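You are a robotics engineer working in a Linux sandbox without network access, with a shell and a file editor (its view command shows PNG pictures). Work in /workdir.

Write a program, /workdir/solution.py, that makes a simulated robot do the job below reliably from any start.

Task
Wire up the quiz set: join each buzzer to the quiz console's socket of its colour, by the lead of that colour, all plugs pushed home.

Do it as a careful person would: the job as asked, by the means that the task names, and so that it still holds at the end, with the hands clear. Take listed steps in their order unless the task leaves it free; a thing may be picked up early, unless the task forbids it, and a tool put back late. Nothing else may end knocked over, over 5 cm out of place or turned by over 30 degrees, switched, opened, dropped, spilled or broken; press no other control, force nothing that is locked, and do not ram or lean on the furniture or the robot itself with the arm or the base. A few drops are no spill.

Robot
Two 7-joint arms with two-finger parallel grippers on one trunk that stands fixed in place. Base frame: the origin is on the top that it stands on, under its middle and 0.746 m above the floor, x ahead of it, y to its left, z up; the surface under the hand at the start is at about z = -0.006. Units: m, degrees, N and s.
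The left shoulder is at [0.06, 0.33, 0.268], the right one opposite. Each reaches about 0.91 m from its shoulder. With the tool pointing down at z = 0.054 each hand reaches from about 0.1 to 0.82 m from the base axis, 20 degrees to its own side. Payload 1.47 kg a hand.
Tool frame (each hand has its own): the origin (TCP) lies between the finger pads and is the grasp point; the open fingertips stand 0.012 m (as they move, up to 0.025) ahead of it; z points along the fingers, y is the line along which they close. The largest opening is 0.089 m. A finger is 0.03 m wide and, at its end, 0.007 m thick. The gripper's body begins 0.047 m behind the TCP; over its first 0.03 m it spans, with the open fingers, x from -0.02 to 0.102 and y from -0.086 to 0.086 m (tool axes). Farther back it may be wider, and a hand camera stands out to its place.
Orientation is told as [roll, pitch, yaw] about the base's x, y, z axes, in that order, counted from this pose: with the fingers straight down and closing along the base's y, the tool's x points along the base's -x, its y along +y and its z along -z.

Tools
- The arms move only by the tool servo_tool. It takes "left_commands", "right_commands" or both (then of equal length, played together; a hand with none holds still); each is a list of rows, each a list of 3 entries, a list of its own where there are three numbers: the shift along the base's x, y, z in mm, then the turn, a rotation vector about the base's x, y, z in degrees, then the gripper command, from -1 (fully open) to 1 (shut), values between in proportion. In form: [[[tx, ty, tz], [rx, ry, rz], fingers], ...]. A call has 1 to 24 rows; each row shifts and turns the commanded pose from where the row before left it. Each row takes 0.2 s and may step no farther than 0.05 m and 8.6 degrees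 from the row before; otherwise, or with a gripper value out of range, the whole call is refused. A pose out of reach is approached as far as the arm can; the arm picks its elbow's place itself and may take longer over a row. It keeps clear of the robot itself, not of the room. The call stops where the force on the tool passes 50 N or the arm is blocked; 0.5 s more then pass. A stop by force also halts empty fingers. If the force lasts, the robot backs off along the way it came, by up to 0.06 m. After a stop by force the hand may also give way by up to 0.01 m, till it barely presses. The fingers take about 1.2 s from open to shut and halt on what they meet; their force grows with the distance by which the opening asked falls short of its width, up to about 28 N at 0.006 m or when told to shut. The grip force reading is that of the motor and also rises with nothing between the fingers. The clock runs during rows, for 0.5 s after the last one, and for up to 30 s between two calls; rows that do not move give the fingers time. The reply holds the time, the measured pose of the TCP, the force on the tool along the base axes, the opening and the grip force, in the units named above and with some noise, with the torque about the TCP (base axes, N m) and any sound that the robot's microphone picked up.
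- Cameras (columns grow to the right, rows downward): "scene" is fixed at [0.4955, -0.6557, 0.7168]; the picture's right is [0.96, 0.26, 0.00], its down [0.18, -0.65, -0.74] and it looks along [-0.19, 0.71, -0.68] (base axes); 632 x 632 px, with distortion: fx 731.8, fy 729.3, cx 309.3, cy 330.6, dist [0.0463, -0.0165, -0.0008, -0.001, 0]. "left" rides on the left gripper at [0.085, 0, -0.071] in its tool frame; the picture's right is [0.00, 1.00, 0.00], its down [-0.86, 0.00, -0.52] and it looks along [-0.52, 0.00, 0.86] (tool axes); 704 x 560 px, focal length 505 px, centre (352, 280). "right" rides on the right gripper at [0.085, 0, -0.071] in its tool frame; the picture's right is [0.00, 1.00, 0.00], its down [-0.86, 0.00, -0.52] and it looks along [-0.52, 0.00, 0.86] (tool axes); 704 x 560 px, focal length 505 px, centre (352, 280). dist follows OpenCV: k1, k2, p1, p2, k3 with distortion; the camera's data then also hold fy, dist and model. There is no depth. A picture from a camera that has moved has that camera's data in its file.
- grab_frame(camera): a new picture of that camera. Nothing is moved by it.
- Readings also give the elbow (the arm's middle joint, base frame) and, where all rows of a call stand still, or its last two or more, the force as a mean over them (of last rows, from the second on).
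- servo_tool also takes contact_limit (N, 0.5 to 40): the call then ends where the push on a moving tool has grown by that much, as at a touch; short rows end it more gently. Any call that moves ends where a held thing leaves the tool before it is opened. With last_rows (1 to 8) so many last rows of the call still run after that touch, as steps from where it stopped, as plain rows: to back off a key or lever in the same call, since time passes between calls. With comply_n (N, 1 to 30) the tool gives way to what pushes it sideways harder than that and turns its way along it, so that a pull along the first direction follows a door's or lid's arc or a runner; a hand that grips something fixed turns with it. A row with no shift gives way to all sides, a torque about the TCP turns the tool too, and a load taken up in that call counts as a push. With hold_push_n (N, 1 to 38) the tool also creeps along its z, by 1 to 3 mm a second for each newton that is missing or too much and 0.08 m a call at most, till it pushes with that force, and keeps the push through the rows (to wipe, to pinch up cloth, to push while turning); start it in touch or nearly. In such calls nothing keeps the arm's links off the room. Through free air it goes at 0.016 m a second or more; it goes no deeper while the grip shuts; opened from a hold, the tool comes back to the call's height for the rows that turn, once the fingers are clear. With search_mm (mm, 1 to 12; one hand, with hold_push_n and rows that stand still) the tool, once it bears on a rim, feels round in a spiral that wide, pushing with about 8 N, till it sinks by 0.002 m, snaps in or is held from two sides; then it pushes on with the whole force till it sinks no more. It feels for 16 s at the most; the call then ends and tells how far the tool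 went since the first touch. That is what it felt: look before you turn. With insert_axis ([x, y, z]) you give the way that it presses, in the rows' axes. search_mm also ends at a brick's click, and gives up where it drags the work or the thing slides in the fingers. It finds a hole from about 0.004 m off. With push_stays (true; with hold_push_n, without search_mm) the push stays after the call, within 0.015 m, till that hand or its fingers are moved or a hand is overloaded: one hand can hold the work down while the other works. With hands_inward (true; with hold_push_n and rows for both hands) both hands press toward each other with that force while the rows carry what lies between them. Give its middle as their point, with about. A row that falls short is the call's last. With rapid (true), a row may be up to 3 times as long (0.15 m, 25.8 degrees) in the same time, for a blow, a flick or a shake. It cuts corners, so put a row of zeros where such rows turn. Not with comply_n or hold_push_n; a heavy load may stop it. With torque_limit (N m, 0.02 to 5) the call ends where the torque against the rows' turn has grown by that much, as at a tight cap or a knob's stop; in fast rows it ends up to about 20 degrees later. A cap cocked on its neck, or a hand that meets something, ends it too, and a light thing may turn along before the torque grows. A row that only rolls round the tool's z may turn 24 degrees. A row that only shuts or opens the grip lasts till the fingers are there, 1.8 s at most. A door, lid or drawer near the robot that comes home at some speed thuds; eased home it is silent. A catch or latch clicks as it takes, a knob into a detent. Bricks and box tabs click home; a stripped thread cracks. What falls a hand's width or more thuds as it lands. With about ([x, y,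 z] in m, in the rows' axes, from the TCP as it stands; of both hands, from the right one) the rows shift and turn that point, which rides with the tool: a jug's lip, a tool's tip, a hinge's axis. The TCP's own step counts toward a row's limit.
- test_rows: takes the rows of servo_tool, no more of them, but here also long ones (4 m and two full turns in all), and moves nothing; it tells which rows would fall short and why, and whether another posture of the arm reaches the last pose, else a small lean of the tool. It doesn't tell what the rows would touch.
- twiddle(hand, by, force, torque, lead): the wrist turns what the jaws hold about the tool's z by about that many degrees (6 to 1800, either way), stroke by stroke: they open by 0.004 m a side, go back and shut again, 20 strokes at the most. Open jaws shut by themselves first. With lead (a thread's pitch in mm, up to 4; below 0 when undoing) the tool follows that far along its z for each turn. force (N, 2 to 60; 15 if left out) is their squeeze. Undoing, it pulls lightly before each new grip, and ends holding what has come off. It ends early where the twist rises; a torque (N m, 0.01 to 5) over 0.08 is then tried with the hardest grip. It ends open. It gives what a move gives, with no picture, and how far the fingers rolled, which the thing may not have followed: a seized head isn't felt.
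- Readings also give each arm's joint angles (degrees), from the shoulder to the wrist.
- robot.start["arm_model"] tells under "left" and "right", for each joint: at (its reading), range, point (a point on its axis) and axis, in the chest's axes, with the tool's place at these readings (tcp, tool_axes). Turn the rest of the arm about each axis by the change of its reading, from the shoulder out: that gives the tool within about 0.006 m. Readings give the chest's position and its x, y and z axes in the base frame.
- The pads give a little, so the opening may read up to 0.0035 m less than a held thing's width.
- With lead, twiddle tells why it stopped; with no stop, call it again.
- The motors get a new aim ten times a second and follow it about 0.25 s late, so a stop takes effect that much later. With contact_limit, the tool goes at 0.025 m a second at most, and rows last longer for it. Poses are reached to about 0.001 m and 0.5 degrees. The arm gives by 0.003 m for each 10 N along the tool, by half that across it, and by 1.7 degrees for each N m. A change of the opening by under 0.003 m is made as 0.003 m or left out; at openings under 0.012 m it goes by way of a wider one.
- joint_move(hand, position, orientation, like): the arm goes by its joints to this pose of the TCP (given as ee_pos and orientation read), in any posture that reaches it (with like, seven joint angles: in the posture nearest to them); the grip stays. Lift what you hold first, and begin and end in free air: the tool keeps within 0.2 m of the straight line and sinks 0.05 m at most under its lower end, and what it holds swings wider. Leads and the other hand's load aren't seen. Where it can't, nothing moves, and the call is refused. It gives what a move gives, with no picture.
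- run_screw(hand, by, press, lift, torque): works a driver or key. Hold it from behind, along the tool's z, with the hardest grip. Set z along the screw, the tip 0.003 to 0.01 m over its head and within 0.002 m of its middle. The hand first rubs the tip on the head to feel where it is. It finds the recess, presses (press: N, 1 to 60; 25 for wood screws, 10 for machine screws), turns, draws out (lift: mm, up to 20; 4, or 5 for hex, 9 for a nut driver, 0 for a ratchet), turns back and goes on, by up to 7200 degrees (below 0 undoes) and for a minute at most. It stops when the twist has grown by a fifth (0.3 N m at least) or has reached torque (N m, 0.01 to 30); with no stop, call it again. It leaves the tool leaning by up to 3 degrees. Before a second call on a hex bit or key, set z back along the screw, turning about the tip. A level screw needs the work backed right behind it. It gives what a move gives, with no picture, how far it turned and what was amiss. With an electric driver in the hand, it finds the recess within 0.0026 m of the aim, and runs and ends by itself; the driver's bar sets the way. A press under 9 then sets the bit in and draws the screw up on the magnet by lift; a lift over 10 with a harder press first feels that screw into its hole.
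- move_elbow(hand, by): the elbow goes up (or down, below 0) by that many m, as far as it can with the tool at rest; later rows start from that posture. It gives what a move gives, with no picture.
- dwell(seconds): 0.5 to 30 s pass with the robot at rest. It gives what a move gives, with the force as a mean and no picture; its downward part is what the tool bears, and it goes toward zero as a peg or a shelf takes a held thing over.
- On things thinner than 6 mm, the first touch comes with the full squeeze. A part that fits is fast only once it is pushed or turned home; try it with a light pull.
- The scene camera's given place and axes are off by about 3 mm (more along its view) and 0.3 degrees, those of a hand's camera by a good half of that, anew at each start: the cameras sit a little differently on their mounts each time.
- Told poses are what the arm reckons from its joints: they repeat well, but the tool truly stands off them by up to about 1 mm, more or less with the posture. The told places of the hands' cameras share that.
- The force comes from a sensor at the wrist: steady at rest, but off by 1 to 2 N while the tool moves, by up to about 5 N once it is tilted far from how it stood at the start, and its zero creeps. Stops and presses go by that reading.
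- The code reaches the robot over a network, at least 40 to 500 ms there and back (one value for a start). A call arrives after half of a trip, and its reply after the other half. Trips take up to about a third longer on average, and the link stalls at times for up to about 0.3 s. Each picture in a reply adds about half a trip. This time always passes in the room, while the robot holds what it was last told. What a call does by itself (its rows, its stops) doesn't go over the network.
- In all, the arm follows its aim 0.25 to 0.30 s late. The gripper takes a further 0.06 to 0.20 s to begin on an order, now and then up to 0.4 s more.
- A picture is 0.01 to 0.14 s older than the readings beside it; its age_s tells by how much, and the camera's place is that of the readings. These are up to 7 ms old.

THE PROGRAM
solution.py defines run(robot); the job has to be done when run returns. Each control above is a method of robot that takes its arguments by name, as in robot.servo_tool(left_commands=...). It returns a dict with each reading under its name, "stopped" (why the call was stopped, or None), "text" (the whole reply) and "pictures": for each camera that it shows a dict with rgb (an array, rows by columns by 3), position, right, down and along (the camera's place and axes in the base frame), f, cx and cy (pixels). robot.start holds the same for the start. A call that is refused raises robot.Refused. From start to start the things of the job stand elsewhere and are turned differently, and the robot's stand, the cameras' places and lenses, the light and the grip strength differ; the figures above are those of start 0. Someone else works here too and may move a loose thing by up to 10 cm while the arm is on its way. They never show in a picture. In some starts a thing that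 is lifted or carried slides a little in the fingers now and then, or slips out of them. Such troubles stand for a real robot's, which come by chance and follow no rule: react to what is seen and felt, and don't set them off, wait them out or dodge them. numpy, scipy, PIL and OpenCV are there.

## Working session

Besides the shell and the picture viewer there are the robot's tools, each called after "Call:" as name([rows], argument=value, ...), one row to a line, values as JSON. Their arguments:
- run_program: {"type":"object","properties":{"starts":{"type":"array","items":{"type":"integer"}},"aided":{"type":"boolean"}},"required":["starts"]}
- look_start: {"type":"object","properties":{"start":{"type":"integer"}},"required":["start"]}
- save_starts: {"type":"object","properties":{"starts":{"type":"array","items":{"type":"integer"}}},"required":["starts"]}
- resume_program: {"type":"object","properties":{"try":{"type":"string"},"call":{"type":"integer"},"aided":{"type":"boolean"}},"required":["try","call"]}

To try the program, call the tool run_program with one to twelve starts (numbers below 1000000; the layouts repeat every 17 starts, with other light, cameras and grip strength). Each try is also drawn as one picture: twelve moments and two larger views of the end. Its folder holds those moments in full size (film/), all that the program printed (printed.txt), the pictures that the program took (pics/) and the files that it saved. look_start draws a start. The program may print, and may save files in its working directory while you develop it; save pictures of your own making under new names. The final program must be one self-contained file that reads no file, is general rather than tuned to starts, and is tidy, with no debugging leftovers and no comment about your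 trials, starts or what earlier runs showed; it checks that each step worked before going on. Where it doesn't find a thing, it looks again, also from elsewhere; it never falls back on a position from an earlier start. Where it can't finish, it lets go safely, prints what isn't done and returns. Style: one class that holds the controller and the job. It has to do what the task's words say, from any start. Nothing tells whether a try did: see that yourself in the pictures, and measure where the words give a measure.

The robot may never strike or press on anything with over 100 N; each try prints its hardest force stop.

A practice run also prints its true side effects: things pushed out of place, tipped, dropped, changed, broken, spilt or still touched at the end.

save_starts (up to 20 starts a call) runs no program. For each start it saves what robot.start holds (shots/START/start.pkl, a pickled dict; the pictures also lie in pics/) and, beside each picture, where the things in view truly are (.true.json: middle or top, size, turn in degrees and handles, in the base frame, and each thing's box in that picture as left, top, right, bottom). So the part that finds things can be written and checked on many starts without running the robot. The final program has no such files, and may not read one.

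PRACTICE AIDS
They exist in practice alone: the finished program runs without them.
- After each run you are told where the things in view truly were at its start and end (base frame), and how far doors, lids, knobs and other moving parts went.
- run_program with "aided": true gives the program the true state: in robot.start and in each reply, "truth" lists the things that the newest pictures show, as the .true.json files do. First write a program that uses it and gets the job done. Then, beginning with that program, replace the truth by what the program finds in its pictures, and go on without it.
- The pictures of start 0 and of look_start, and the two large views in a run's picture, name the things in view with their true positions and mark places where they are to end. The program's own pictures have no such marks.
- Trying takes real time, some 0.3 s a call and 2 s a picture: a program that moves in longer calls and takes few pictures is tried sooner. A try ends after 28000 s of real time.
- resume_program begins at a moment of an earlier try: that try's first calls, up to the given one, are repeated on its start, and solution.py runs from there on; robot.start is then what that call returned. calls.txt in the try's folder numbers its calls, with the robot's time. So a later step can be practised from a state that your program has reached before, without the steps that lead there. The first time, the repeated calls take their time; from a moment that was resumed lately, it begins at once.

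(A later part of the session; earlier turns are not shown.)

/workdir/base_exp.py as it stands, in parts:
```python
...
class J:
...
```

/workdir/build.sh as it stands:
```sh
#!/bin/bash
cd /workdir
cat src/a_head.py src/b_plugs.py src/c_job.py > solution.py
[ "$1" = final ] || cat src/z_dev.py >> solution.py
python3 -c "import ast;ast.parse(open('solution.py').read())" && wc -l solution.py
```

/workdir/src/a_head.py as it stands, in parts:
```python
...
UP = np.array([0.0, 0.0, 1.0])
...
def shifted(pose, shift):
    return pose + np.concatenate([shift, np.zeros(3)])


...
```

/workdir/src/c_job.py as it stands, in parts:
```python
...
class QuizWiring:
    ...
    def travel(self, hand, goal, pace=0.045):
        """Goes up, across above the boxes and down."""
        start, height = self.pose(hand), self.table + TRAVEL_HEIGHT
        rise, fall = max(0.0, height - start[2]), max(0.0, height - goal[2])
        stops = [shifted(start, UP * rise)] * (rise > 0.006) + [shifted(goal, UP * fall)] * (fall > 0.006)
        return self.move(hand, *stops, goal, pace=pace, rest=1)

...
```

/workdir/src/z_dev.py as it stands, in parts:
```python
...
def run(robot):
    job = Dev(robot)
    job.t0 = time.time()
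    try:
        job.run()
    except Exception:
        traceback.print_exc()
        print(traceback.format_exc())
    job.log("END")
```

```bash
cd /workdir && ls runs; cat runs/006_start10/printed.txt; cat runs/006_start10/calls.txt | cut -c1-200
```

```text
002_start0
003_start0
005_start0
006_start10
[3s/2r]   elbow right [-0.009, -0.4249, 0.541] [-0.0121, -0.4049, 0.5469]
[18s/13r]   elbow left [-0.014, 0.4238, 0.5408] [-0.001, 0.3739, 0.5559]
[25s/19r] sockets: scale 1.006 table {'right': np.float64(-3.3), 'left': np.float64(-5.4)} row yaw -1.0
     ('green', 'buzzer') {'r': [458.8, -197.1, 24.8]} yaw -0.9 r 13.41
     ('blue', 'buzzer') {'r': [456.8, -332.0, 24.9]} yaw -1.2 r 13.46
     ('red', 'console') {'l': [466.2, 25.1, 22.8]} yaw -0.9 r 13.40
     ('yellow', 'console') {'l': [466.9, 72.5, 22.9]} yaw -0.9 r 13.27
     ('green', 'console') {'l': [464.7, -69.7, 22.6]} yaw -0.9 r 13.33
     ('blue', 'console') {'l': [465.4, -22.3, 22.7]} yaw -0.9 r 13.37
     ('red', 'buzzer') {'r': [466.7, 337.4, 25.0]} yaw -0.8 r 13.39
     ('yellow', 'buzzer') {'r': [464.9, 202.7, 24.9]} yaw -0.9 r 13.39
[34s/24r]   elbow left [-0.0529, 0.4362, 0.522] [-0.066, 0.3991, 0.529]
[34s/24r]  look#7 l r(0.348,0.004;-38|1.8)e[0.1 0.5]2 r(0.416,0.105;-14|1.8)e[ 0.2 -1.7]0 y(0.431,0.400;0|1.8)e[ 1.4 -1.5]0 y(0.340,0.292;-3|1.8)e[ 1.2 -1.2]-0
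[39s/28r]  look#8 r r(0.415,0.106;-14|1.8)e[-0.2 -1.1]0 r(0.348,0.004;-38|1.8)e[0.4 0.1]2 g(0.403,-0.205;-33|1.8)e[-0.1 -0.8]-1 b(0.381,-0.141;21|1.7)e[ 0.  -0.6]1 b(0.354,-0.070;26|1.7)e[-0.7 -0.7]-0
[44s/31r]   elbow right [-0.0489, -0.4569, 0.514] [-0.0601, -0.4338, 0.5199]
[44s/32r]  look#9 r g(0.402,-0.206;-34|1.8)e[ 0.1 -2. ]-2 g(0.356,-0.322;-30|1.8)e[ 0.5 -0.7]0 b(0.354,-0.070;27|1.8)e[-0.4 -0.7]1 b(0.381,-0.141;20|1.8)e[ 0.5 -0.8]-0
[44s/32r] STEP right blue barrel [336.4 -78.6  21.3][  0   0 387] -> ('console', 0) open 26 cost 0.69
[52s/38r]  look#12 r r(0.347,0.003;-39|1.8)e[-0.1 -1. ]1 g(0.402,-0.205;-33|1.8)e[-0.7 -0.9]-1 b(0.380,-0.140;21|1.8)e[-0.6  0.1]1 b(0.353,-0.070;26|1.8)e[-1.4 -0.4]-0
[61s/44r]   pick ok barrel [335.6 -78.1  20.6][  0   0 386] w 0.014 28.2 table -4.3 -5.3
Traceback (most recent call last):
  File "solution.py", line 1207, in run
    job.run()
    ~~~~~~~^^
  File "solution.py", line 1073, in run
    self.wire_up()
    ~~~~~~~~~~~~^^
  File "solution.py", line 1063, in wire_up
    self.step(grasp)
    ~~~~~~~~~^^^^^^^
  File "solution.py", line 1173, in step
    super().step(g)
    ~~~~~~~~~~~~^^^
  File "solution.py", line 1044, in step
    done = self.plug_in(fresh)
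  File "solution.py", line 1011, in plug_in
    arrived = self.travel(hand, self.aimed(grasp, socket, STAND_OFF, grasp.roll), pace=0.025)
  File "solution.py", line 553, in travel
    stops = [shifted(start, UP * rise)] * (rise > 0.006) + [shifted(goal, UP * fall)] * (fall > 0.006)
            ~~~~~~~~~~~~~~~~~~~~~~~~~~~~^~~~~~~~~~~~~~~~
TypeError: can't multiply sequence by non-int of type 'numpy.bool'
Traceback (most recent call last):
  File "solution.py", line 1207, in run
    job.run()
    ~~~~~~~^^
  File "solution.py", line 1073, in run
    self.wire_up()
    ~~~~~~~~~~~~^^
  File "solution.py", line 1063, in wire_up
    self.step(grasp)
    ~~~~~~~~~^^^^^^^
  File "solution.py", line 1173, in step
    super().step(g)
    ~~~~~~~~~~~~^^^
  File "solution.py", line 1044, in step
    done = self.plug_in(fresh)
  File "solution.py", line 1011, in plug_in
    arrived = self.travel(hand, self.aimed(grasp, socket, STAND_OFF, grasp.roll), pace=0.025)
  File "solution.py", line 553, in travel
    stops = [shifted(start, UP * rise)] * (rise > 0.006) + [shifted(goal, UP * fall)] * (fall > 0.006)
            ~~~~~~~~~~~~~~~~~~~~~~~~~~~~^~~~~~~~~~~~~~~~
TypeError: can't multiply sequence by non-int of type 'numpy.bool'

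[61s/44r] END
1 2.1 s servo_tool
2 3.3 s move_elbow
3 3.6 s grab_frame
4 5.3 s servo_tool
5 5.7 s grab_frame
6 8.6 s servo_tool
7 11.0 s servo_tool
8 11.3 s grab_frame
9 13.1 s servo_tool
10 13.4 s grab_frame
11 16.7 s servo_tool
12 18.1 s move_elbow
13 23.1 s servo_tool
14 23.4 s grab_frame
15 25.3 s servo_tool
16 25.6 s grab_frame
17 29.5 s servo_tool
18 32.5 s servo_tool
19 33.7 s move_elbow
20 34.0 s grab_frame
21 37.0 s servo_tool
22 39.2 s servo_tool
23 39.5 s grab_frame
24 42.3 s servo_tool
25 43.5 s move_elbow
26 43.8 s grab_frame
27 47.0 s servo_tool
28 47.2 s grab_frame
29 49.0 s servo_tool
30 49.3 s grab_frame
31 51.5 s servo_tool
32 51.9 s grab_frame
33 53.6 s servo_tool
34 55.0 s servo_tool
35 58.2 s servo_tool
36 59.3 s servo_tool
37 60.9 s servo_tool
```

```bash
cd /workdir && python3 - <<'E'
import re
s=open('src/c_job.py').read()
s=s.replace("""        rise, fall = max(0.0, height - start[2]), max(0.0, height - goal[2])
        stops = [shifted(start, UP * rise)] * (rise > 0.006) + [shifted(goal, UP * fall)] * (fall > 0.006)
""","""        stops = [shifted(end, UP * (height - end[2])) for end in (start, goal) if height - end[2] > 0.006]
""")
open('src/c_job.py','w').write(s)
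s=open('src/z_dev.py').read()
s=s.replace("        traceback.print_exc()\n","")
open('src/z_dev.py','w').write(s)
E
./build.sh dev
```

```text
1209 solution.py
```

Call:
run_program(starts=[10], aided=true)

```text
start 10: the program ran to its end; ended at 402 s after 211 calls; force stops 0; side effects: none; picture: runs/007_start10/film.png
truly, at the start (base frame, m): yellow lead middle [0.253, 0.359, -0.003]; yellow plug middle [0.334, 0.293, 0.002], turned -93.0 degrees; yellow plug middle [0.425, 0.402, 0.002], turned -90.0 degrees; red lead middle [0.263, 0.12, -0.003]; red plug middle [0.344, 0.007, 0.002], turned -130.0 degrees; red plug middle [0.411, 0.108, 0.002], turned -104.0 degrees; blue lead middle [0.242, -0.153, -0.002]; blue plug middle [0.35, -0.071, 0.002], turned -64.0 degrees; blue plug middle [0.376, -0.142, 0.002], turned -70.0 degrees; green lead middle [0.253, -0.223, -0.003]; green plug middle [0.399, -0.202, 0.002], turned -122.0 degrees; green plug middle [0.352, -0.319, 0.002], turned -120.0 degrees
truly, at the end (base frame, m): yellow lead middle [0.332, 0.144, 0.006]; yellow plug middle [0.461, 0.074, 0.023], turned -91.0 degrees; yellow plug middle [0.462, 0.203, 0.023], turned -91.0 degrees; red lead middle [0.345, 0.187, 0.004]; red plug middle [0.46, 0.027, 0.023], turned -91.0 degrees; red plug middle [0.459, 0.338, 0.023], turned -90.0 degrees; blue lead middle [0.341, -0.171, 0.007]; blue plug middle [0.459, -0.021, 0.023], turned -90.0 degrees; blue plug middle [0.453, -0.332, 0.023], turned -91.0 degrees; green lead middle [0.331, -0.165, 0.004]; green plug middle [0.455, -0.197, 0.023], turned -91.0 degrees
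MISSED left [453.4 202.6 114.9][ 0  7 -1] at [469.6 203.1 116. ][ 0  5 -1] [46.7, 5.8, -30.5, 129.9, 5.8, 50.4, -168.8] []
[303s/385r] STEP right yellow cord [292.1 292.   20.5][  0   0 365] -> None open 20 cost 0.34
[308s/388r]   elbow left [-0.0048, 0.3919, 0.5519] [0.0001, 0.3731, 0.5562]
[311s/391r]  look#34 r y(0.346,0.285;-2|1.4)e[-1.4 -0.4]1
[320s/400r]   pick ok cord [283.6 283.8  20.3][  0   0 387] w 0.0037 27.8 table -5.1 -5.1
[326s/413r]   MISSED right [220.  361.8  50.3][  0   0 388] at [226.7 346.  114.2][  0   0 388] [68.4, 55.9, 16.0, 53.0, -13.8, 72.5, -126.0] ['right hand out of reach, approached as far as the arm can: row 11 (row 11: the arm would meet the other arm; short by 0.017 m and 0.0 degrees)']
[327s/415r]   MISSED right [220.  361.8  36.3][  0   0 388] at [225.9 346.9 113.5][  0   0 388] [68.4, 56.0, 16.0, 52.9, -13.8, 72.4, -125.9] ['right hand out of reach, approached as far as the arm can: row 1 (row 1: the arm would meet the other arm; short by 0.019 m and 0.0 degrees)']
[330s/418r]   LAID [226.3 346.5 143.2][  0   0 388]
[331s/420r]  look#35 r y(0.319,0.345;46|1.7)e[-0.2 -0. ]1
[331s/420r] STEP left yellow cord [275.8 288.6  20.5][ 0  0 76] -> None open 20 cost 0.48
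[337s/425r]  look#36 l y(0.321,0.345;45|1.7)e[ 1.1 -1.2]-0
[347s/433r]   pick ok cord [276.8 289.8  20.6][ 0  0 75] w 0.0039 27.7 table -5.1 -5.1
[359s/458r]   LAID [301.2 237.4 114.6][0 0 4]
[361s/460r]  look#37 l y(0.371,0.218;-22|1.8)e[ 1.  -0.6]-1
[361s/460r] STEP right yellow barrel [352.7 225.7  20.5][  0   0 338] -> ('console', 0) open 26 cost 1.15
[369s/466r]   elbow left [-0.0039, 0.383, 0.5539] [0.0049, 0.3561, 0.5591]
[373s/469r]  look#40 r y(0.370,0.220;-20|1.8)e[-0.6  0.4]1
[382s/475r]   pick ok barrel [351.4 226.6  20. ][  0   0 339] w 0.014 27.3 table -5.1 -5.3
[386s/486r]   grip#41 True prior [-20.1   0.   18.5] 0.0 fit [-19.7   0.   16.4] 1.7 q1.54 true [-20.   -0.2  18.4] 88 0.066
[396s/502r]   send right {'hold_push_n': 22, 'search_mm': 5} stopped in row 8 (right hand): it sank and bears again, or is held from two sides; the commanded pose is now t heard None F [-7.67, -0.18, -0.01] [0.0117, 0.0005, -0.0014] w 0.014
[398s/506r]   send right {'hold_push_n': 36} None heard snap F [-25.34, -9.71, 10.18] None w 0.014
[398s/506r]   push off [32.1  0.7 -3.8] (True,)
[402s/510r]   MISSED right [450.1  75.3 114.7][ -2   3 359] at [471.6  75.4 115.4][ -1   2 359] [27.8, 30.2, 19.9, 96.5, -11.3, 57.4, -127.4] []
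All eight plugs are home.
[402s/510r] END
```

```bash
cd /workdir && cat runs/007_start10/printed.txt | cut -c1-330
```

```text
[3s/2r]   elbow right [-0.009, -0.4249, 0.541] [-0.0121, -0.4049, 0.5469]
[18s/15r]   elbow left [-0.014, 0.4242, 0.541] [-0.0009, 0.3739, 0.5559]
[24s/21r] sockets: scale 1.004 table {'right': np.float64(-3.2), 'left': np.float64(-5.1)} row yaw -1.0
     ('green', 'buzzer') {'r': [458.8, -197.1, 24.8]} yaw -0.9 r 13.41
     ('blue', 'buzzer') {'r': [456.8, -332.0, 24.9]} yaw -1.2 r 13.46
     ('red', 'console') {'l': [465.8, 25.1, 23.0]} yaw -1.1 r 13.39
     ('yellow', 'console') {'l': [466.7, 72.4, 23.1]} yaw -1.1 r 13.27
     ('green', 'console') {'l': [464.0, -69.5, 23.1]} yaw -1.1 r 13.27
     ('blue', 'console') {'l': [464.9, -22.4, 23.0]} yaw -1.1 r 13.34
     ('red', 'buzzer') {'r': [467.1, 337.5, 24.9]} yaw -0.9 r 13.42
     ('yellow', 'buzzer') {'r': [465.1, 202.7, 25.0]} yaw -0.9 r 13.41
[32s/26r]   elbow left [-0.0542, 0.4359, 0.522] [-0.067, 0.4001, 0.528]
[32s/28r]  look#7 l r(0.348,0.005;-37|1.8)e[-0.3  0.9]3 r(0.415,0.105;-14|1.8)e[-0.2 -1.5]0 y(0.431,0.400;0|1.8)e[ 1.3 -1.6]0 y(0.340,0.292;-3|1.8)e[ 0.9 -1. ]-0
[38s/33r]  look#8 r r(0.415,0.106;-14|1.8)e[-0.5 -1.3]-0 r(0.348,0.004;-39|1.8)e[-0.  -0.3]1 g(0.403,-0.205;-32|1.8)e[-0.4 -0.4]0 b(0.381,-0.141;20|1.8)e[-0.3 -0.6]0 b(0.354,-0.070;25|1.7)e[-1.  -0.8]-1
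[42s/35r]   elbow right [-0.0491, -0.4571, 0.5138] [-0.06, -0.4339, 0.52]
[42s/36r]  look#9 r g(0.356,-0.322;-30|1.8)e[-0.2 -0.8]0 g(0.402,-0.206;-35|1.7)e[-0.6 -2. ]-3 b(0.354,-0.069;27|1.8)e[-0.9 -0.2]1 b(0.381,-0.141;20|1.8)e[-0.1 -0.3]-0
[42s/36r] STEP right blue barrel [335.8 -78.4  21.5][  0   0 387] -> ('console', 0) open 26 cost 0.69
[50s/43r]  look#12 r r(0.347,0.003;-39|1.8)e[-0.1 -1.1]1 g(0.402,-0.205;-32|1.8)e[-0.8 -0.8]-0 b(0.380,-0.140;21|1.8)e[-0.5  0.1]1 b(0.353,-0.070;26|1.8)e[-1.4 -0.3]0
[59s/50r]   pick ok barrel [335.5 -78.6  20.4][  0   0 386] w 0.014 28.0 table -4.1 -5.3
[62s/59r]   grip#13 True prior [-20.1   0.   18.5] 0.0 fit [-20.4   0.2  16.9] -0.5 q1.43 true [-20.1   0.4  18.6] 90 0.066
[70s/74r]   send right {'hold_push_n': 22, 'search_mm': 5} stopped in row 8 (right hand): it sank and bears again, or is held from two sides; the commanded pose is now t heard None F [-5.96, 0.21, 0.74] [0.0092, 0.0002, -0.0001] w 0.014
[72s/80r]   send right {'hold_push_n': 36} None heard snap F [-24.93, -5.43, 9.76] None w 0.014
[72s/80r]   push off [32.2  0.5 -2.6] (True,)
[76s/84r]   MISSED right [449.  -20.  114.7][ -1   3 359] at [468.4 -20.8 116.7][ -1   2 359] [29.1, 17.2, 8.3, 114.1, -2.0, 50.9, -140.8] []
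[76s/84r] STEP right green barrel [ 338.3 -312.1   20.3][  0   0 330] -> ('buzzer', 0) open 26 cost 0.78
[79s/87r]  look#14 r g(0.355,-0.321;-29|1.8)e[-1.  -0.4]1 g(0.402,-0.205;-32|1.8)e[-1.  -0.8]-0
[88s/93r]   pick ok barrel [ 336.8 -310.8   20.6][  0   0 331] w 0.014 27.7 table -5.3 -5.4
[92s/102r]   grip#15 True prior [-20.1  -0.   18.5] 0.0 fit [-21.7   0.1  16.9] -0.6 q1.33 true [-21.5   0.2  18.6] 90 0.066
[99s/117r]   send right {'hold_push_n': 22, 'search_mm': 5} stopped in row 8 (right hand): it sank and bears again, or is held from two sides; the commanded pose is now t heard snap F [-7.5, -0.01, -0.02] [0.0188, -0.0004, -0.0009] w 0.014
[99s/117r]   push off [29.3  0.1 -1.5] (True,)
[102s/120r] STEP right blue barrel [ 361.4 -147.6   20.2][  0   0 381] -> ('buzzer', 0) open 26 cost 0.89
[104s/122r]  look#16 r g(0.402,-0.205;-31|1.8)e[-0.2 -0.1]1 b(0.385,-0.146;-15|1.7)e[-0.4 -0.5]-1
[114s/129r]   pick ok barrel [ 366.1 -140.7   20.7][  0   0 345] w 0.014 28.0 table -5.4 -5.3
[118s/140r]   grip#17 True prior [-20.1  -0.   18.5] 0.0 fit [-20.6   0.1  16.4] -1.4 q1.46 true [-20.6  -0.4  18.6] 91 0.066
[126s/158r]   send right {'hold_push_n': 22, 'search_mm': 5} stopped in row 8 (right hand): it sank and bears again, or is held from two sides; the commanded pose is now t heard None F [-10.44, 0.09, 0.48] [0.0253, -0.0005, -0.0005] w 0.014
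[129s/162r]   send right {'hold_push_n': 36} None heard snap F [-29.93, -1.1, 16.75] None w 0.014
[129s/162r]   push off [32.4  0.2 -2.1] (True,)
[133s/167r]   MISSED right [ 445.4 -331.4  114.7][  0   8 359] at [ 459.1 -332.1  115.5][  0   7 359] [96.4, -15.8, -94.9, 133.4, -19.4, 54.4, -164.0] []
[133s/167r] STEP right green barrel [ 384.8 -194.2   20.3][  0   0 329] -> ('console', 0) open 26 cost 0.70
[136s/169r]   elbow right [0.0761, -0.415, 0.5531] [0.067, -0.3959, 0.5579]
[136s/170r]  look#18 r g(0.402,-0.204;-31|1.7)e[-0.1  0.5]1
[145s/186r]   pick ok barrel [ 386.2 -194.3   25.4][  0   0 329] w 0.014 28.2 table -5.3 -5.3
[146s/191r]   send right {} stopped in row 5 (right hand): the held thing left the tool; the commanded pose is now the measured one heard None F None None w 0.0
[146s/191r]   MISSED right [394.5 -67.1  43.3][  0   0 359] at [ 385.6 -193.8  114.6][  0   0 329] [64.7, -16.0, -42.9, 149.9, -15.8, 42.9, -114.2] []
[151s/195r]  look#19 r g(0.396,-0.177;-25|1.8)e[-0.7  0.4]1
[151s/195r] STEP left green barrel [ 377.9 -167.9   20.3][  0   0 -25] -> ('console', 0) open 26 cost 0.88
[155s/198r]   elbow right [0.04, -0.41, 0.5539] [0.0449, -0.3901, 0.5591]
[159s/201r]  look#20 l g(0.396,-0.178;-26|1.8)e[ 0.3 -1. ]0
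[168s/207r]   pick ok barrel [ 378.3 -169.6   20.5][  0   0 -26] w 0.014 27.6 table -5.3 -5.3
[172s/217r]   grip#21 True prior [-20.1  -0.   18.5] 0.0 fit [-19.5  -1.1  17.7] -1.0 q1.46 true [-19.3   0.2  19.2] 91 0.066
[181s/234r]   send left {'hold_push_n': 22, 'search_mm': 5} stopped in row 8 (left hand): it sank and bears again, or is held from two sides; the commanded pose is now th heard None F [-9.12, 0.88, 0.54] [0.0108, -0.0002, 0.0015] w 0.014
[183s/238r]   send left {'hold_push_n': 36} None heard None F [-24.9, 9.13, 7.83] None w 0.014
[183s/238r]   push off [27.9 -0.7 -2.8] (False,)
[187s/241r]   MISSED left [449.1 -75.9 114.7][ 2  6 -2] at [466.8 -70.1 119. ][ 1  5 -2] [35.7, 29.4, 9.5, 94.9, -1.9, 60.8, -136.4] []
[187s/241r] STEP left red barrel [395.6 110.5  20.3][  0   0 -14] -> ('buzzer', 0) open 26 cost 1.03
[196s/250r]  look#24 l r(0.416,0.105;-14|1.8)e[ 0.2 -1.5]0 r(0.345,-0.009;-45|1.8)e[ 0.5 -0.6]-1
[206s/256r]   pick ok barrel [396.1 109.8  20.6][  0   0 -14] w 0.014 27.1 table -5.3 -5.2
[211s/268r]   grip#25 True prior [-20.1  -0.   18.5] 0.0 fit [-20.2  -1.1  18.8] -0.7 q1.62 true [-18.9  -0.5  19.4] 90 0.066
[218s/282r]   send left {'hold_push_n': 22, 'search_mm': 5} stopped in row 8 (left hand): it sank and bears again, or is held from two sides; the commanded pose is now th heard None F [-6.17, 0.69, 0.98] [0.0114, -0.0005, 0.0009] w 0.014
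[220s/286r]   send left {'hold_push_n': 36} None heard None F [-23.61, 2.12, 10.01] None w 0.014
[220s/286r]   push off [30.  -0.7 -3.1] (False,)
[224s/289r]   MISSED left [454.3 337.6 114.8][ 0  5 -1] at [468.6 337.6 118.8][0 2 0] [88.0, -18.4, -87.7, 135.9, -24.4, 49.7, -162.9] []
[224s/289r] STEP left red barrel [330.3   4.8  20.4][  0   0 -45] -> ('console', 0) open 26 cost 0.82
[228s/291r]  look#26 l r(0.337,0.004;-81|1.8)e[ 1.5 -0.6]-0
[228s/292r] STEP right red barrel [334.4  24.3  20.4][  0   0 279] -> ('console', 0) open 26 cost 0.86
[234s/295r]   elbow left [0.0519, 0.4571, 0.5371] [0.0552, 0.3882, 0.5601]
[238s/297r]  look#27 r r(0.337,0.007;-81|1.7)e[-0.5 -0.3]-0
[247s/303r]   pick ok barrel [334.1  26.3  20.2][  0   0 279] w 0.014 28.1 table -5.2 -5.5
[252s/316r]   grip#28 True prior [-20.1   0.   18.5] 0.0 fit [-20.4   0.   16.7] -0.7 q1.34 true [-21.2  -0.3  19.1] 90 0.066
[260s/331r]   send right {'hold_push_n': 22, 'search_mm': 5} stopped in row 8 (right hand): it sank and bears again, or is held from two sides; the commanded pose is now t heard snap F [-6.6, -0.46, -0.05] [0.0116, 0.0002, -0.0001] w 0.014
[260s/331r]   push off [29.6  0.7 -1. ] (True,)
[263s/334r] STEP left yellow barrel [319.8 292.9  20.1][ 0  0 -3] -> ('console', 0) open 26 cost 0.90
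[268s/338r]  look#29 l y(0.431,0.401;-0|1.8)e[ 1.1 -1.4]-0 y(0.345,0.285;-8|1.5)e[ 0.7 -1.2]-0
[268s/338r] STEP left yellow barrel [403.  400.7  20.1][0 0 0] -> ('buzzer', 0) open 26 cost 1.32
[276s/346r]  look#32 l y(0.431,0.401;-0|1.8)e[ 0.6 -1.2]-0
[285s/351r]   pick ok barrel [410.3 401.3  20.3][0 0 0] w 0.014 27.9 table -5.5 -5.1
[290s/362r]   grip#33 True prior [-20.1   0.   18.5] 0.0 fit [-20.6  -1.   18.6] -1.3 q1.75 true [-20.3  -0.2  18.2] 91 0.066
[297s/378r]   send left {'hold_push_n': 22, 'search_mm': 5} stopped in row 8 (left hand): it sank and bears again, or is held from two sides; the commanded pose is now th heard None F [-10.1, -0.04, 1.38] [0.0148, -0.0002, 0.0011] w 0.014
[299s/382r]   send left {'hold_push_n': 36} None heard snap F [-28.47, 1.86, 14.06] None w 0.014
[299s/382r]   push off [30.4 -0.2 -0.3] (True,)
[303s/385r]   MISSED left [453.4 202.6 114.9][ 0  7 -1] at [469.6 203.1 116. ][ 0  5 -1] [46.7, 5.8, -30.5, 129.9, 5.8, 50.4, -168.8] []
[303s/385r] STEP right yellow cord [292.1 292.   20.5][  0   0 365] -> None open 20 cost 0.34
[308s/388r]   elbow left [-0.0048, 0.3919, 0.5519] [0.0001, 0.3731, 0.5562]
[311s/391r]  look#34 r y(0.346,0.285;-2|1.4)e[-1.4 -0.4]1
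[320s/400r]   pick ok cord [283.6 283.8  20.3][  0   0 387] w 0.0037 27.8 table -5.1 -5.1
[326s/413r]   MISSED right [220.  361.8  50.3][  0   0 388] at [226.7 346.  114.2][  0   0 388] [68.4, 55.9, 16.0, 53.0, -13.8, 72.5, -126.0] ['right hand out of reach, approached as far as the arm can: row 11 (row 11: the arm would meet the other arm; short by 0.017 m and 0.0 degrees)']
[327s/415r]   MISSED right [220.  361.8  36.3][  0   0 388] at [225.9 346.9 113.5][  0   0 388] [68.4, 56.0, 16.0, 52.9, -13.8, 72.4, -125.9] ['right hand out of reach, approached as far as the arm can: row 1 (row 1: the arm would meet the other arm; short by 0.019 m and 0.0 degrees)']
[330s/418r]   LAID [226.3 346.5 143.2][  0   0 388]
[331s/420r]  look#35 r y(0.319,0.345;46|1.7)e[-0.2 -0. ]1
[331s/420r] STEP left yellow cord [275.8 288.6  20.5][ 0  0 76] -> None open 20 cost 0.48
[337s/425r]  look#36 l y(0.321,0.345;45|1.7)e[ 1.1 -1.2]-0
[347s/433r]   pick ok cord [276.8 289.8  20.6][ 0  0 75] w 0.0039 27.7 table -5.1 -5.1
[359s/458r]   LAID [301.2 237.4 114.6][0 0 4]
[361s/460r]  look#37 l y(0.371,0.218;-22|1.8)e[ 1.  -0.6]-1
[361s/460r] STEP right yellow barrel [352.7 225.7  20.5][  0   0 338] -> ('console', 0) open 26 cost 1.15
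[369s/466r]   elbow left [-0.0039, 0.383, 0.5539] [0.0049, 0.3561, 0.5591]
[373s/469r]  look#40 r y(0.370,0.220;-20|1.8)e[-0.6  0.4]1
[382s/475r]   pick ok barrel [351.4 226.6  20. ][  0   0 339] w 0.014 27.3 table -5.1 -5.3
[386s/486r]   grip#41 True prior [-20.1   0.   18.5] 0.0 fit [-19.7   0.   16.4] 1.7 q1.54 true [-20.   -0.2  18.4] 88 0.066
[396s/502r]   send right {'hold_push_n': 22, 'search_mm': 5} stopped in row 8 (right hand): it sank and bears again, or is held from two sides; the commanded pose is now t heard None F [-7.67, -0.18, -0.01] [0.0117, 0.0005, -0.0014] w 0.014
[398s/506r]   send right {'hold_push_n': 36} None heard snap F [-25.34, -9.71, 10.18] None w 0.014
[398s/506r]   push off [32.1  0.7 -3.8] (True,)
[402s/510r]   MISSED right [450.1  75.3 114.7][ -2   3 359] at [471.6  75.4 115.4][ -1   2 359] [27.8, 30.2, 19.9, 96.5, -11.3, 57.4, -127.4] []
All eight plugs are home.
[402s/510r] END
```

View /workdir/runs/007_start10/film.png

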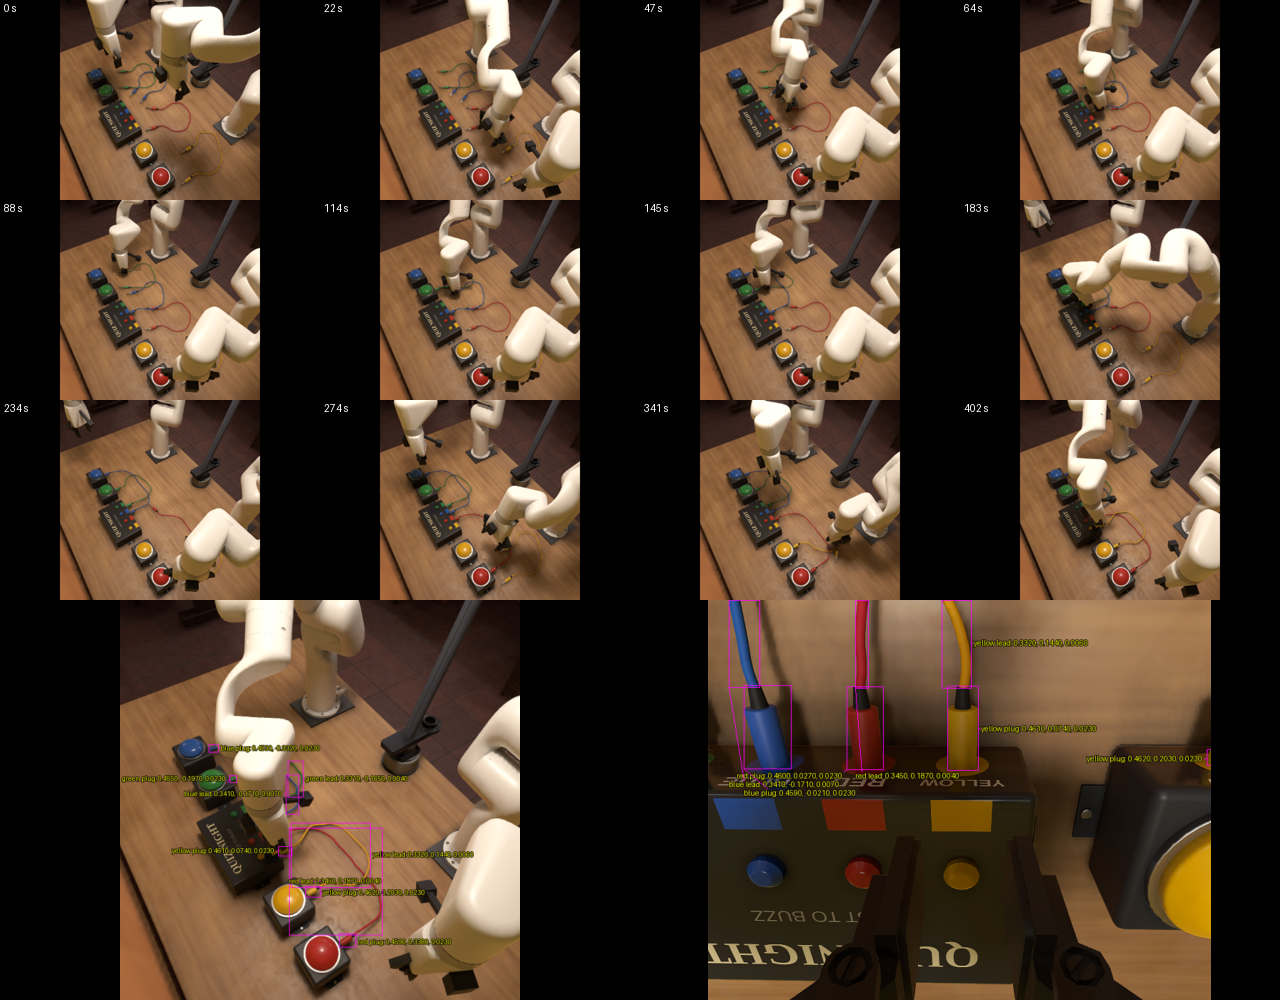

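```bash
cd /workdir && cp solution.py view/last_dev.py && awk '$2>205 && $2<226' runs/007_start10/calls.txt; cat base_exp.py | head -60
```

```text
112 206.0 s servo_tool
113 210.9 s servo_tool
114 211.2 s grab_frame
115 212.9 s servo_tool
116 217.7 s servo_tool
117 220.1 s servo_tool
118 222.4 s servo_tool
119 224.2 s servo_tool
import numpy as np, time, os, sys
from scipy.spatial.transform import Rotation as Rot
R0=np.diag([-1.,1,-1])
class J:
    def __init__(s,robot):
        s.r=robot; s.last=robot.start; s.g={'left':-1,'right':-1}
    def pose(s,h):
        return np.array(s.last[h+'_ee_pos']), Rot.from_euler('xyz',s.last[h+'_orientation'],degrees=True).as_matrix()@R0
    def go(s,h,p,rpy=(0,0,0),g=None,step=45,**kw):
        p0,Ra=s.pose(h)
        R=Rot.from_euler('xyz',rpy,degrees=True).as_matrix()@R0
        d=(np.array(p)-p0)*1000; w=Rot.from_matrix(R@Ra.T).as_rotvec(degrees=True)
        n=int(max(1,np.ceil(np.linalg.norm(d)/step),np.ceil(np.linalg.norm(w)/8)))
        if g is not None: s.g[h]=g
        rows=[[(d/n).tolist(),(w/n).tolist(),s.g[h]]]*n
        t=time.time()
        s.last=s.r.servo_tool(**{h+'_commands':rows},**kw)
        L=s.last
        print('go',h,np.round(p,4),rpy,'->',L[h+'_ee_pos'],L[h+'_orientation'],'F',L[h+'_contact_force'],'w',L[h+'_grip_width'],L[h+'_grip_force'],L['stopped'],'t',L['time_s'],list(L['pictures']),'%.1fs'%(time.time()-t))
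    def look(s,c):
        t=time.time()
        r=s.r.grab_frame(camera=c); print('grab',c,'%.1fs'%(time.time()-t)); return r
    def rows(s,h,rows,**kw):
        s.last=L=s.r.servo_tool(**{h+'_commands':[[list(map(float,a)),list(map(float,b)),s.g[h]] for a,b in rows]},**kw)
        print('rows',len(rows),np.round(rows[0][0],2),kw,'->',L[h+'_ee_pos'],L[h+'_orientation'],'F',L[h+'_contact_force'],L[h+'_ft_torque'],'w',L[h+'_grip_width'],L[h+'_grip_force'],L['stopped'],'t',L['time_s'])
        ex={k:v for k,v in L.items() if not (k.startswith('left') or k.startswith('right') or k.startswith('chest') or k in('text','truth','pictures','time_s','stopped'))}
        if ex: print('   ',ex)
    def truth(s,name):
        r=s.look('right')
        for x in r['truth']:
            if x['name']==name: print('   T',{k:v for k,v in x.items() if k not in('name','box','size')})
```

```bash
cd /workdir && cat base_exp.py > solution.py && cat >> solution.py <<'E'

def run(robot):
    j=J(robot); j.g['left']=1
    print(robot.start['text'])
    def show(tag):
        L=j.last
        print(tag,np.round(np.array(L['left_ee_pos'])*1000,1),L['left_orientation'],'F',L['left_contact_force'],L['left_ft_torque'],L['left_joint angles'],L.get('heard'),L['stopped'])
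    show('start')
    for i in range(16):
        j.last=robot.servo_tool(left_commands=[[[2.5,0,0],[0,0,0],1],[[0,0,0],[0,0,0],1]])
        show(i)
    r=robot.grab_frame(camera='left')
    for x in r.get('truth',[]):
        if x['name']=='red plug': print(x)
E
```

```text
(no output)
```

Call:
resume_program(try="007_start10", call=116, aided=true)

```text
start 10: the program ran to its end; ended at 238 s after 17 calls; force stops 1, the hardest at 57 N; side effects: quiz red lead b is still touched; picture: runs/008_start10/film.png
truly, at the start (base frame, m): yellow lead middle [0.253, 0.359, -0.003]; yellow plug middle [0.334, 0.293, 0.002], turned -93.0 degrees; yellow plug middle [0.425, 0.402, 0.002], turned -90.0 degrees; red lead middle [0.263, 0.12, -0.003]; red plug middle [0.344, 0.007, 0.002], turned -130.0 degrees; red plug middle [0.411, 0.108, 0.002], turned -104.0 degrees; blue lead middle [0.242, -0.153, -0.002]; blue plug middle [0.35, -0.071, 0.002], turned -64.0 degrees; blue plug middle [0.376, -0.142, 0.002], turned -70.0 degrees; green lead middle [0.253, -0.223, -0.003]; green plug middle [0.399, -0.202, 0.002], turned -122.0 degrees; green plug middle [0.352, -0.319, 0.002], turned -120.0 degrees
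truly, at the end (base frame, m): yellow lead middle [0.253, 0.359, -0.003]; yellow plug middle [0.334, 0.293, 0.002], turned -94.0 degrees; yellow plug middle [0.425, 0.402, 0.002], turned -90.0 degrees; red lead middle [0.303, 0.229, 0.003]; red plug middle [0.337, 0.011, 0.002], turned -171.0 degrees; red plug middle [0.459, 0.338, 0.022], turned -91.0 degrees; blue lead middle [0.341, -0.171, 0.007]; blue plug middle [0.459, -0.021, 0.023], turned -90.0 degrees; blue plug middle [0.453, -0.332, 0.023], turned -91.0 degrees; green lead middle [0.331, -0.165, 0.004]; green plug middle [0.45, -0.068, 0.022], turned -91.0 degrees; green plug middle [0.455, -0.197, 0.023], turned -91.0 degrees
.08, -0.01] [112.3, -15.3, -115.8, 143.8, -25.2, 34.4, -163.1] None None
2 [443.3 337.7  41.8] [0.0, 2.7, -0.5] F [-11.6, 0.0, 6.8] [-0.07, -0.05, -0.01] [112.6, -15.6, -116.1, 143.5, -25.4, 34.9, -162.9] None None
3 [443.5 337.7  41.1] [0.0, 3.1, -0.5] F [-16.3, 0.8, 8.8] [-0.06, 0.07, -0.03] [113.1, -16.1, -116.6, 143.1, -25.8, 35.5, -162.6] None None
4 [443.8 337.7  41. ] [0.1, 3.5, -0.5] F [-20.4, 2.0, 10.0] [-0.02, 0.17, -0.02] [113.6, -16.5, -116.9, 142.6, -26.0, 36.2, -162.4] None None
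5 [444.5 337.7  40.8] [0.1, 4.0, -0.5] F [-25.5, 1.4, 13.6] [0.0, 0.33, -0.01] [114.1, -17.1, -117.3, 142.0, -26.3, 37.1, -162.1] None None
6 [445.  337.7  40.5] [0.1, 4.4, -0.5] F [-28.9, 1.6, 14.6] [-0.03, 0.45, -0.01] [114.6, -17.6, -117.7, 141.5, -26.7, 37.8, -161.8] None None
7 [446.5 337.6  39.9] [0.1, 4.6, -0.5] F [-30.5, 1.4, 13.6] [-0.05, 0.53, -0.02] [115.2, -18.2, -118.2, 141.0, -27.2, 38.2, -161.5] None None
8 [447.8 337.8  39.1] [0.1, 4.8, -0.5] F [-30.6, 1.7, 13.2] [-0.05, 0.57, -0.02] [115.7, -18.8, -118.7, 140.5, -27.6, 38.5, -161.2] None None
9 [451.4 337.6  38.6] [0.1, 4.7, -0.5] F [-26.6, 1.3, 8.3] [0.01, 0.55, -0.02] [116.4, -19.4, -119.4, 139.9, -28.3, 38.7, -160.7] None None
10 [451.8 337.6  38.5] [0.0, 4.4, -0.7] F [-32.6, 1.1, 12.8] [-0.02, 0.3, -0.16] [116.4, -19.4, -119.4, 140.0, -28.6, 38.3, -160.7] None None
11 [451.8 337.6  38.4] [0.0, 4.3, -0.8] F [-41.4, 2.6, 18.5] [-0.35, -0.07, -0.11] [116.3, -19.5, -119.3, 140.0, -28.7, 38.3, -160.7] None None
12 [451.9 337.7  38.5] [0.0, 4.3, -0.9] F [-3.1, 1.6, 2.5] [-0.17, -0.29, 0.01] [115.5, -19.8, -118.6, 140.0, -29.1, 38.4, -160.5] None stopped in row 2 (left hand): the force on the tool passed its limit at 57 N (the readings are from after the stop); the commanded pose is now the measured one
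13 [451.8 337.7  38.5] [-0.1, 4.3, -0.9] F [-1.7, 0.4, -1.6] [-0.05, 0.24, -0.09] [115.5, -19.8, -118.6, 140.0, -29.2, 38.4, -160.5] None None
14 [451.8 337.8  38.5] [-0.1, 4.5, -0.9] F [-17.3, 2.3, 11.6] [-0.3, -0.59, 0.05] [115.6, -20.1, -118.6, 139.7, -29.2, 38.8, -160.5] None None
15 [451.8 337.8  38.5] [-0.1, 4.6, -0.9] F [-26.0, 4.1, 16.8] [-0.47, -1.06, 0.02] [115.6, -20.2, -118.7, 139.6, -29.3, 39.0, -160.4] None None
{'name': 'red plug', 'centre': [0.337, 0.011, 0.002], 'size': [0.014, 0.014, 0.066], 'yaw': -171.0, 'tilt': 90, 'foot_top_z': [-0.006, 0.009]}
{'name': 'red plug', 'centre': [0.459, 0.338, 0.023], 'size': [0.014, 0.014, 0.066], 'yaw': -91.0, 'tilt': 91, 'foot_top_z': [0.014, 0.031]}
```

```bash
cd /workdir && cat runs/008_start10/printed.txt | cut -c1-400 | head -40; ls runs/008_start10/pics | tail -3
```

```text
time_s: 217.7
left_ee_pos: [0.4431, 0.3377, 0.042]
left_orientation: [0.0, 2.2, -0.5]
left_contact_force: [3.6, 0.3, -2.6]
left_mean force: [-6.17, 0.69, 0.98]
left_ft_torque: [-0.06, 0.05, -0.03]
left_grip_width: 0.014
left_grip_force: 27.4
left_joint angles: [112.2, -15.1, -115.8, 144.1, -25.0, 34.1, -163.3]
left_elbow: [0.141, 0.403, 0.5451]
right_ee_pos: [0.4563, -0.4774, 0.235]
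right_orientation: [0.4, -0.2, -74.0]
right_contact_force: [0.1, -0.3, 0.2]
right_mean force: [0.22, -0.28, 0.12]
right_ft_torque: [0.04, -0.01, 0.0]
right_grip_width: 0.06
right_grip_force: 0.1
right_joint angles: [34.9, -15.5, -51.3, 125.8, -13.4, 64.2, -115.4]
right_elbow: [0.0448, -0.3899, 0.5589]
left joints allow a turn about the tool's z of: [40.0, -350.0]
the left tool went since the first touch: [0.0114, -0.0005, 0.0009]
chest position: [-0.0, -0.0001, 0.2678]
chest axes: [[1.0, -0.0001, 0.0], [0.0001, 1.0, 0.0], [0.0, 0.0, 1.0]]
stopped in row 8 (left hand): it sank and bears again, or is held from two sides; the commanded pose is now the measured one
start [443.1 337.7  42. ] [0.0, 2.2, -0.5] F [3.6, 0.3, -2.6] [-0.06, 0.05, -0.03] [112.2, -15.1, -115.8, 144.1, -25.0, 34.1, -163.3] None stopped in row 8 (left hand): it sank and bears again, or is held from two sides; the commanded pose is now the measured one
0 [443.1 337.7  42. ] [0.0, 2.2, -0.4] F [-0.9, 0.4, 0.5] [-0.06, -0.04, -0.01] [112.2, -15.1, -115.8, 144.0, -25.0, 34.2, -163.2] None None
1 [443.2 337.7  42.1] [0.0, 2.4, -0.5] F [-7.5, -0.1, 4.9] [-0.06, -0.08, -0.01] [112.3, -15.3, -115.8, 143.8, -25.2, 34.4, -163.1] None None
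2 [443.3 337.7  41.8] [0.0, 2.7, -0.5] F [-11.6, 0.0, 6.8] [-0.07, -0.05, -0.01] [112.6, -15.6, -116.1, 143.5, -25.4, 34.9, -162.9] None None
3 [443.5 337.7  41.1] [0.0, 3.1, -0.5] F [-16.3, 0.8, 8.8] [-0.06, 0.07, -0.03] [113.1, -16.1, -116.6, 143.1, -25.8, 35.5, -162.6] None None
4 [443.8 337.7  41. ] [0.1, 3.5, -0.5] F [-20.4, 2.0, 10.0] [-0.02, 0.17, -0.02] [113.6, -16.5, -116.9, 142.6, -26.0, 36.2, -162.4] None None
5 [444.5 337.7  40.8] [0.1, 4.0, -0.5] F [-25.5, 1.4, 13.6] [0.0, 0.33, -0.01] [114.1, -17.1, -117.3, 142.0, -26.3, 37.1, -162.1] None None
6 [445.  337.7  40.5] [0.1, 4.4, -0.5] F [-28.9, 1.6, 14.6] [-0.03, 0.45, -0.01] [114.6, -17.6, -117.7, 141.5, -26.7, 37.8, -161.8] None None
7 [446.5 337.6  39.9] [0.1, 4.6, -0.5] F [-30.5, 1.4, 13.6] [-0.05, 0.53, -0.02] [115.2, -18.2, -118.2, 141.0, -27.2, 38.2, -161.5] None None
8 [447.8 337.8  39.1] [0.1, 4.8, -0.5] F [-30.6, 1.7, 13.2] [-0.05, 0.57, -0.02] [115.7, -18.8, -118.7, 140.5, -27.6, 38.5, -161.2] None None
9 [451.4 337.6  38.6] [0.1, 4.7, -0.5] F [-26.6, 1.3, 8.3] [0.01, 0.55, -0.02] [116.4, -19.4, -119.4, 139.9, -28.3, 38.7, -160.7] None None
10 [451.8 337.6  38.5] [0.0, 4.4, -0.7] F [-32.6, 1.1, 12.8] [-0.02, 0.3, -0.16] [116.4, -19.4, -119.4, 140.0, -28.6, 38.3, -160.7] None None
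11 [451.8 337.6  38.4] [0.0, 4.3, -0.8] F [-41.4, 2.6, 18.5] [-0.35, -0.07, -0.11] [116.3, -19.5, -119.3, 140.0, -28.7, 38.3, -160.7] None None
12 [451.9 337.7  38.5] [0.0, 4.3, -0.9] F [-3.1, 1.6, 2.5] [-0.17, -0.29, 0.01] [115.5, -19.8, -118.6, 140.0, -29.1, 38.4, -160.5] None stopped in row 2 (left hand): the force on the tool passed its limit at 57 N (the readings are from after the stop); the commanded pose is now the measured one
13 [451.8 337.7  38.5] [-0.1, 4.3, -0.9] F [-1.7, 0.4, -1.6] [-0.05, 0.24, -0.09] [115.5, -19.8, -118.6, 140.0, -29.2, 38.4, -160.5] None None
14 [451.8 337.8  38.5] [-0.1, 4.5, -0.9] F [-17.3, 2.3, 11.6] [-0.3, -0.59, 0.05] [115.6, -20.1, -118.6, 139.7, -29.2, 38.8, -160.5] None None
165_left.json
165_left.png
```

```bash
cd /workdir
cat base_exp.py > solution.py && cat >> solution.py <<'E'

def run(robot):
    j=J(robot); j.g['left']=1
    def show(tag):
        L=j.last
        print(tag,np.round(np.array(L['left_ee_pos'])*1000,1),L['left_orientation'],'F',L['left_contact_force'],L['left_ft_torque'],L.get('heard'),L['stopped'],L['time_s'])
    show('start')
    for i in range(14):
        F=np.array(j.last['left_contact_force']) if i else np.zeros(3)
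        lat=0.4*F; lat[0]=0
        j.last=robot.servo_tool(left_commands=[[[2.0,lat[1],lat[2]],[0,0,0],1],[[0,0,0],[0,0,0],1]])
        show(i)
        if j.last.get('heard') or j.last['left_contact_force'][0]<-36: break
    r=robot.grab_frame(camera='left')
    for x in r.get('truth',[]):
        if x['name']=='red plug': print(x)
E
```

```text
(no output)
```

Call:
resume_program(try="007_start10", call=116, aided=true)

```text
start 10: the program ran to its end; ended at 230 s after 11 calls; force stops 0; side effects: quiz red lead b is still touched; picture: runs/009_start10/film.png
truly, at the start (base frame, m): yellow lead middle [0.253, 0.359, -0.003]; yellow plug middle [0.334, 0.293, 0.002], turned -93.0 degrees; yellow plug middle [0.425, 0.402, 0.002], turned -90.0 degrees; red lead middle [0.263, 0.12, -0.003]; red plug middle [0.344, 0.007, 0.002], turned -130.0 degrees; red plug middle [0.411, 0.108, 0.002], turned -104.0 degrees; blue lead middle [0.242, -0.153, -0.002]; blue plug middle [0.35, -0.071, 0.002], turned -64.0 degrees; blue plug middle [0.376, -0.142, 0.002], turned -70.0 degrees; green lead middle [0.253, -0.223, -0.003]; green plug middle [0.399, -0.202, 0.002], turned -122.0 degrees; green plug middle [0.352, -0.319, 0.002], turned -120.0 degrees
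truly, at the end (base frame, m): yellow lead middle [0.253, 0.359, -0.003]; yellow plug middle [0.335, 0.293, 0.002], turned -94.0 degrees; yellow plug middle [0.425, 0.402, 0.002], turned -90.0 degrees; red lead middle [0.304, 0.23, 0.004]; red plug middle [0.337, 0.011, 0.002], turned -172.0 degrees; red plug middle [0.463, 0.338, 0.023], turned -91.0 degrees; blue lead middle [0.341, -0.171, 0.007]; blue plug middle [0.459, -0.021, 0.023], turned -90.0 degrees; blue plug middle [0.453, -0.332, 0.023], turned -91.0 degrees; green lead middle [0.331, -0.165, 0.004]; green plug middle [0.45, -0.068, 0.022], turned -91.0 degrees; green plug middle [0.455, -0.197, 0.023], turned -91.0 degrees
start [443.1 337.7  42. ] [0.0, 2.2, -0.5] F [3.6, 0.3, -2.6] [-0.06, 0.05, -0.03] None stopped in row 8 (left hand): it sank and bears again, or is held from two sides; the commanded pose is now the measured one 217.7
0 [443.1 337.7  42. ] [0.0, 2.2, -0.4] F [-0.6, 0.3, 0.0] [-0.05, 0.02, -0.04] None None 218.9
1 [443.1 337.7  42.1] [0.0, 2.3, -0.5] F [-3.9, 0.1, 2.7] [-0.06, -0.05, -0.01] None None 220.2
2 [443.3 337.7  42.3] [0.0, 2.6, -0.5] F [-7.2, 0.6, 2.6] [-0.06, -0.03, -0.03] None None 221.4
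3 [443.3 337.7  42.3] [0.0, 2.8, -0.5] F [-10.8, 1.3, 2.3] [-0.06, -0.03, -0.03] None None 222.6
4 [443.5 337.8  42.4] [-0.1, 3.1, -0.5] F [-13.7, -0.7, 1.3] [-0.11, 0.08, -0.04] None None 223.8
5 [444.3 337.8  42.4] [0.0, 3.4, -0.5] F [-17.4, -0.2, 3.3] [-0.08, 0.08, -0.02] None None 225.0
6 [444.6 337.7  42.4] [0.0, 3.6, -0.5] F [-18.3, 1.1, 1.8] [-0.05, 0.16, -0.02] None None 226.2
7 [445.5 338.   42.3] [-0.1, 3.8, -0.6] F [-19.5, -0.2, 0.4] [-0.07, 0.23, -0.02] None None 227.4
8 [447.7 337.7  42.2] [0.0, 3.8, -0.5] F [-18.3, 0.5, -0.8] [-0.06, 0.2, -0.01] None None 228.6
9 [449.6 337.7  42.3] [-0.1, 3.8, -0.6] F [-18.2, -1.0, -1.1] [-0.05, 0.29, -0.05] snap None 229.8
{'name': 'red plug', 'centre': [0.337, 0.011, 0.002], 'size': [0.014, 0.014, 0.066], 'yaw': -172.0, 'tilt': 90, 'foot_top_z': [-0.006, 0.009]}
{'name': 'red plug', 'centre': [0.463, 0.338, 0.023], 'size': [0.014, 0.014, 0.066], 'yaw': -91.0, 'tilt': 89, 'foot_top_z': [0.015, 0.031]}
```

```bash
cd /workdir && cat base_exp.py > solution.py && cat >> solution.py <<'E'

def run(robot):
    j=J(robot); j.g['left']=1
    def show(tag):
        L=j.last
        print(tag,np.round(np.array(L['left_ee_pos'])*1000,1),L['left_orientation'],'F',L['left_contact_force'],L['left_ft_torque'],L.get('heard'),L['stopped'],L['time_s'],L['left_grip_width'],L['left_grip_force'])
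    def go(d,g,n=1,**kw):
        j.last=robot.servo_tool(left_commands=[[list(d),[0,0,0],g]]*n,**kw); show(str((d,g,n)))
    def truth():
        r=robot.grab_frame(camera='left')
        for x in r.get('truth',[]):
            if x['name']=='red plug' and x['centre'][0]>0.4: print(x)
    show('start')
    g=lambda w:1-2*w/88.7
    go((0,0,0),g(26)); truth()
    j.last=robot.servo_tool(left_commands=[[[-9,0,0],[0,-0.7,0],g(26)]]*3+[[[0,0,0],[0,0,0],g(26)]]); show('back')
    truth()
    go((0,0,0),g(8.5)); truth()
    for i in range(24):
        F=np.array(j.last['left_contact_force'])
        lat=0.4*F*(i>0); lat[0]=0
        j.last=robot.servo_tool(left_commands=[[[2.0,lat[1],lat[2]],[0,0,0],g(8.5)],[[0,0,0],[0,0,0],g(8.5)]])
        show(i)
        if j.last.get('heard') or j.last['left_contact_force'][0]<-36: break
    truth()
E
```

```text
(no output)
```

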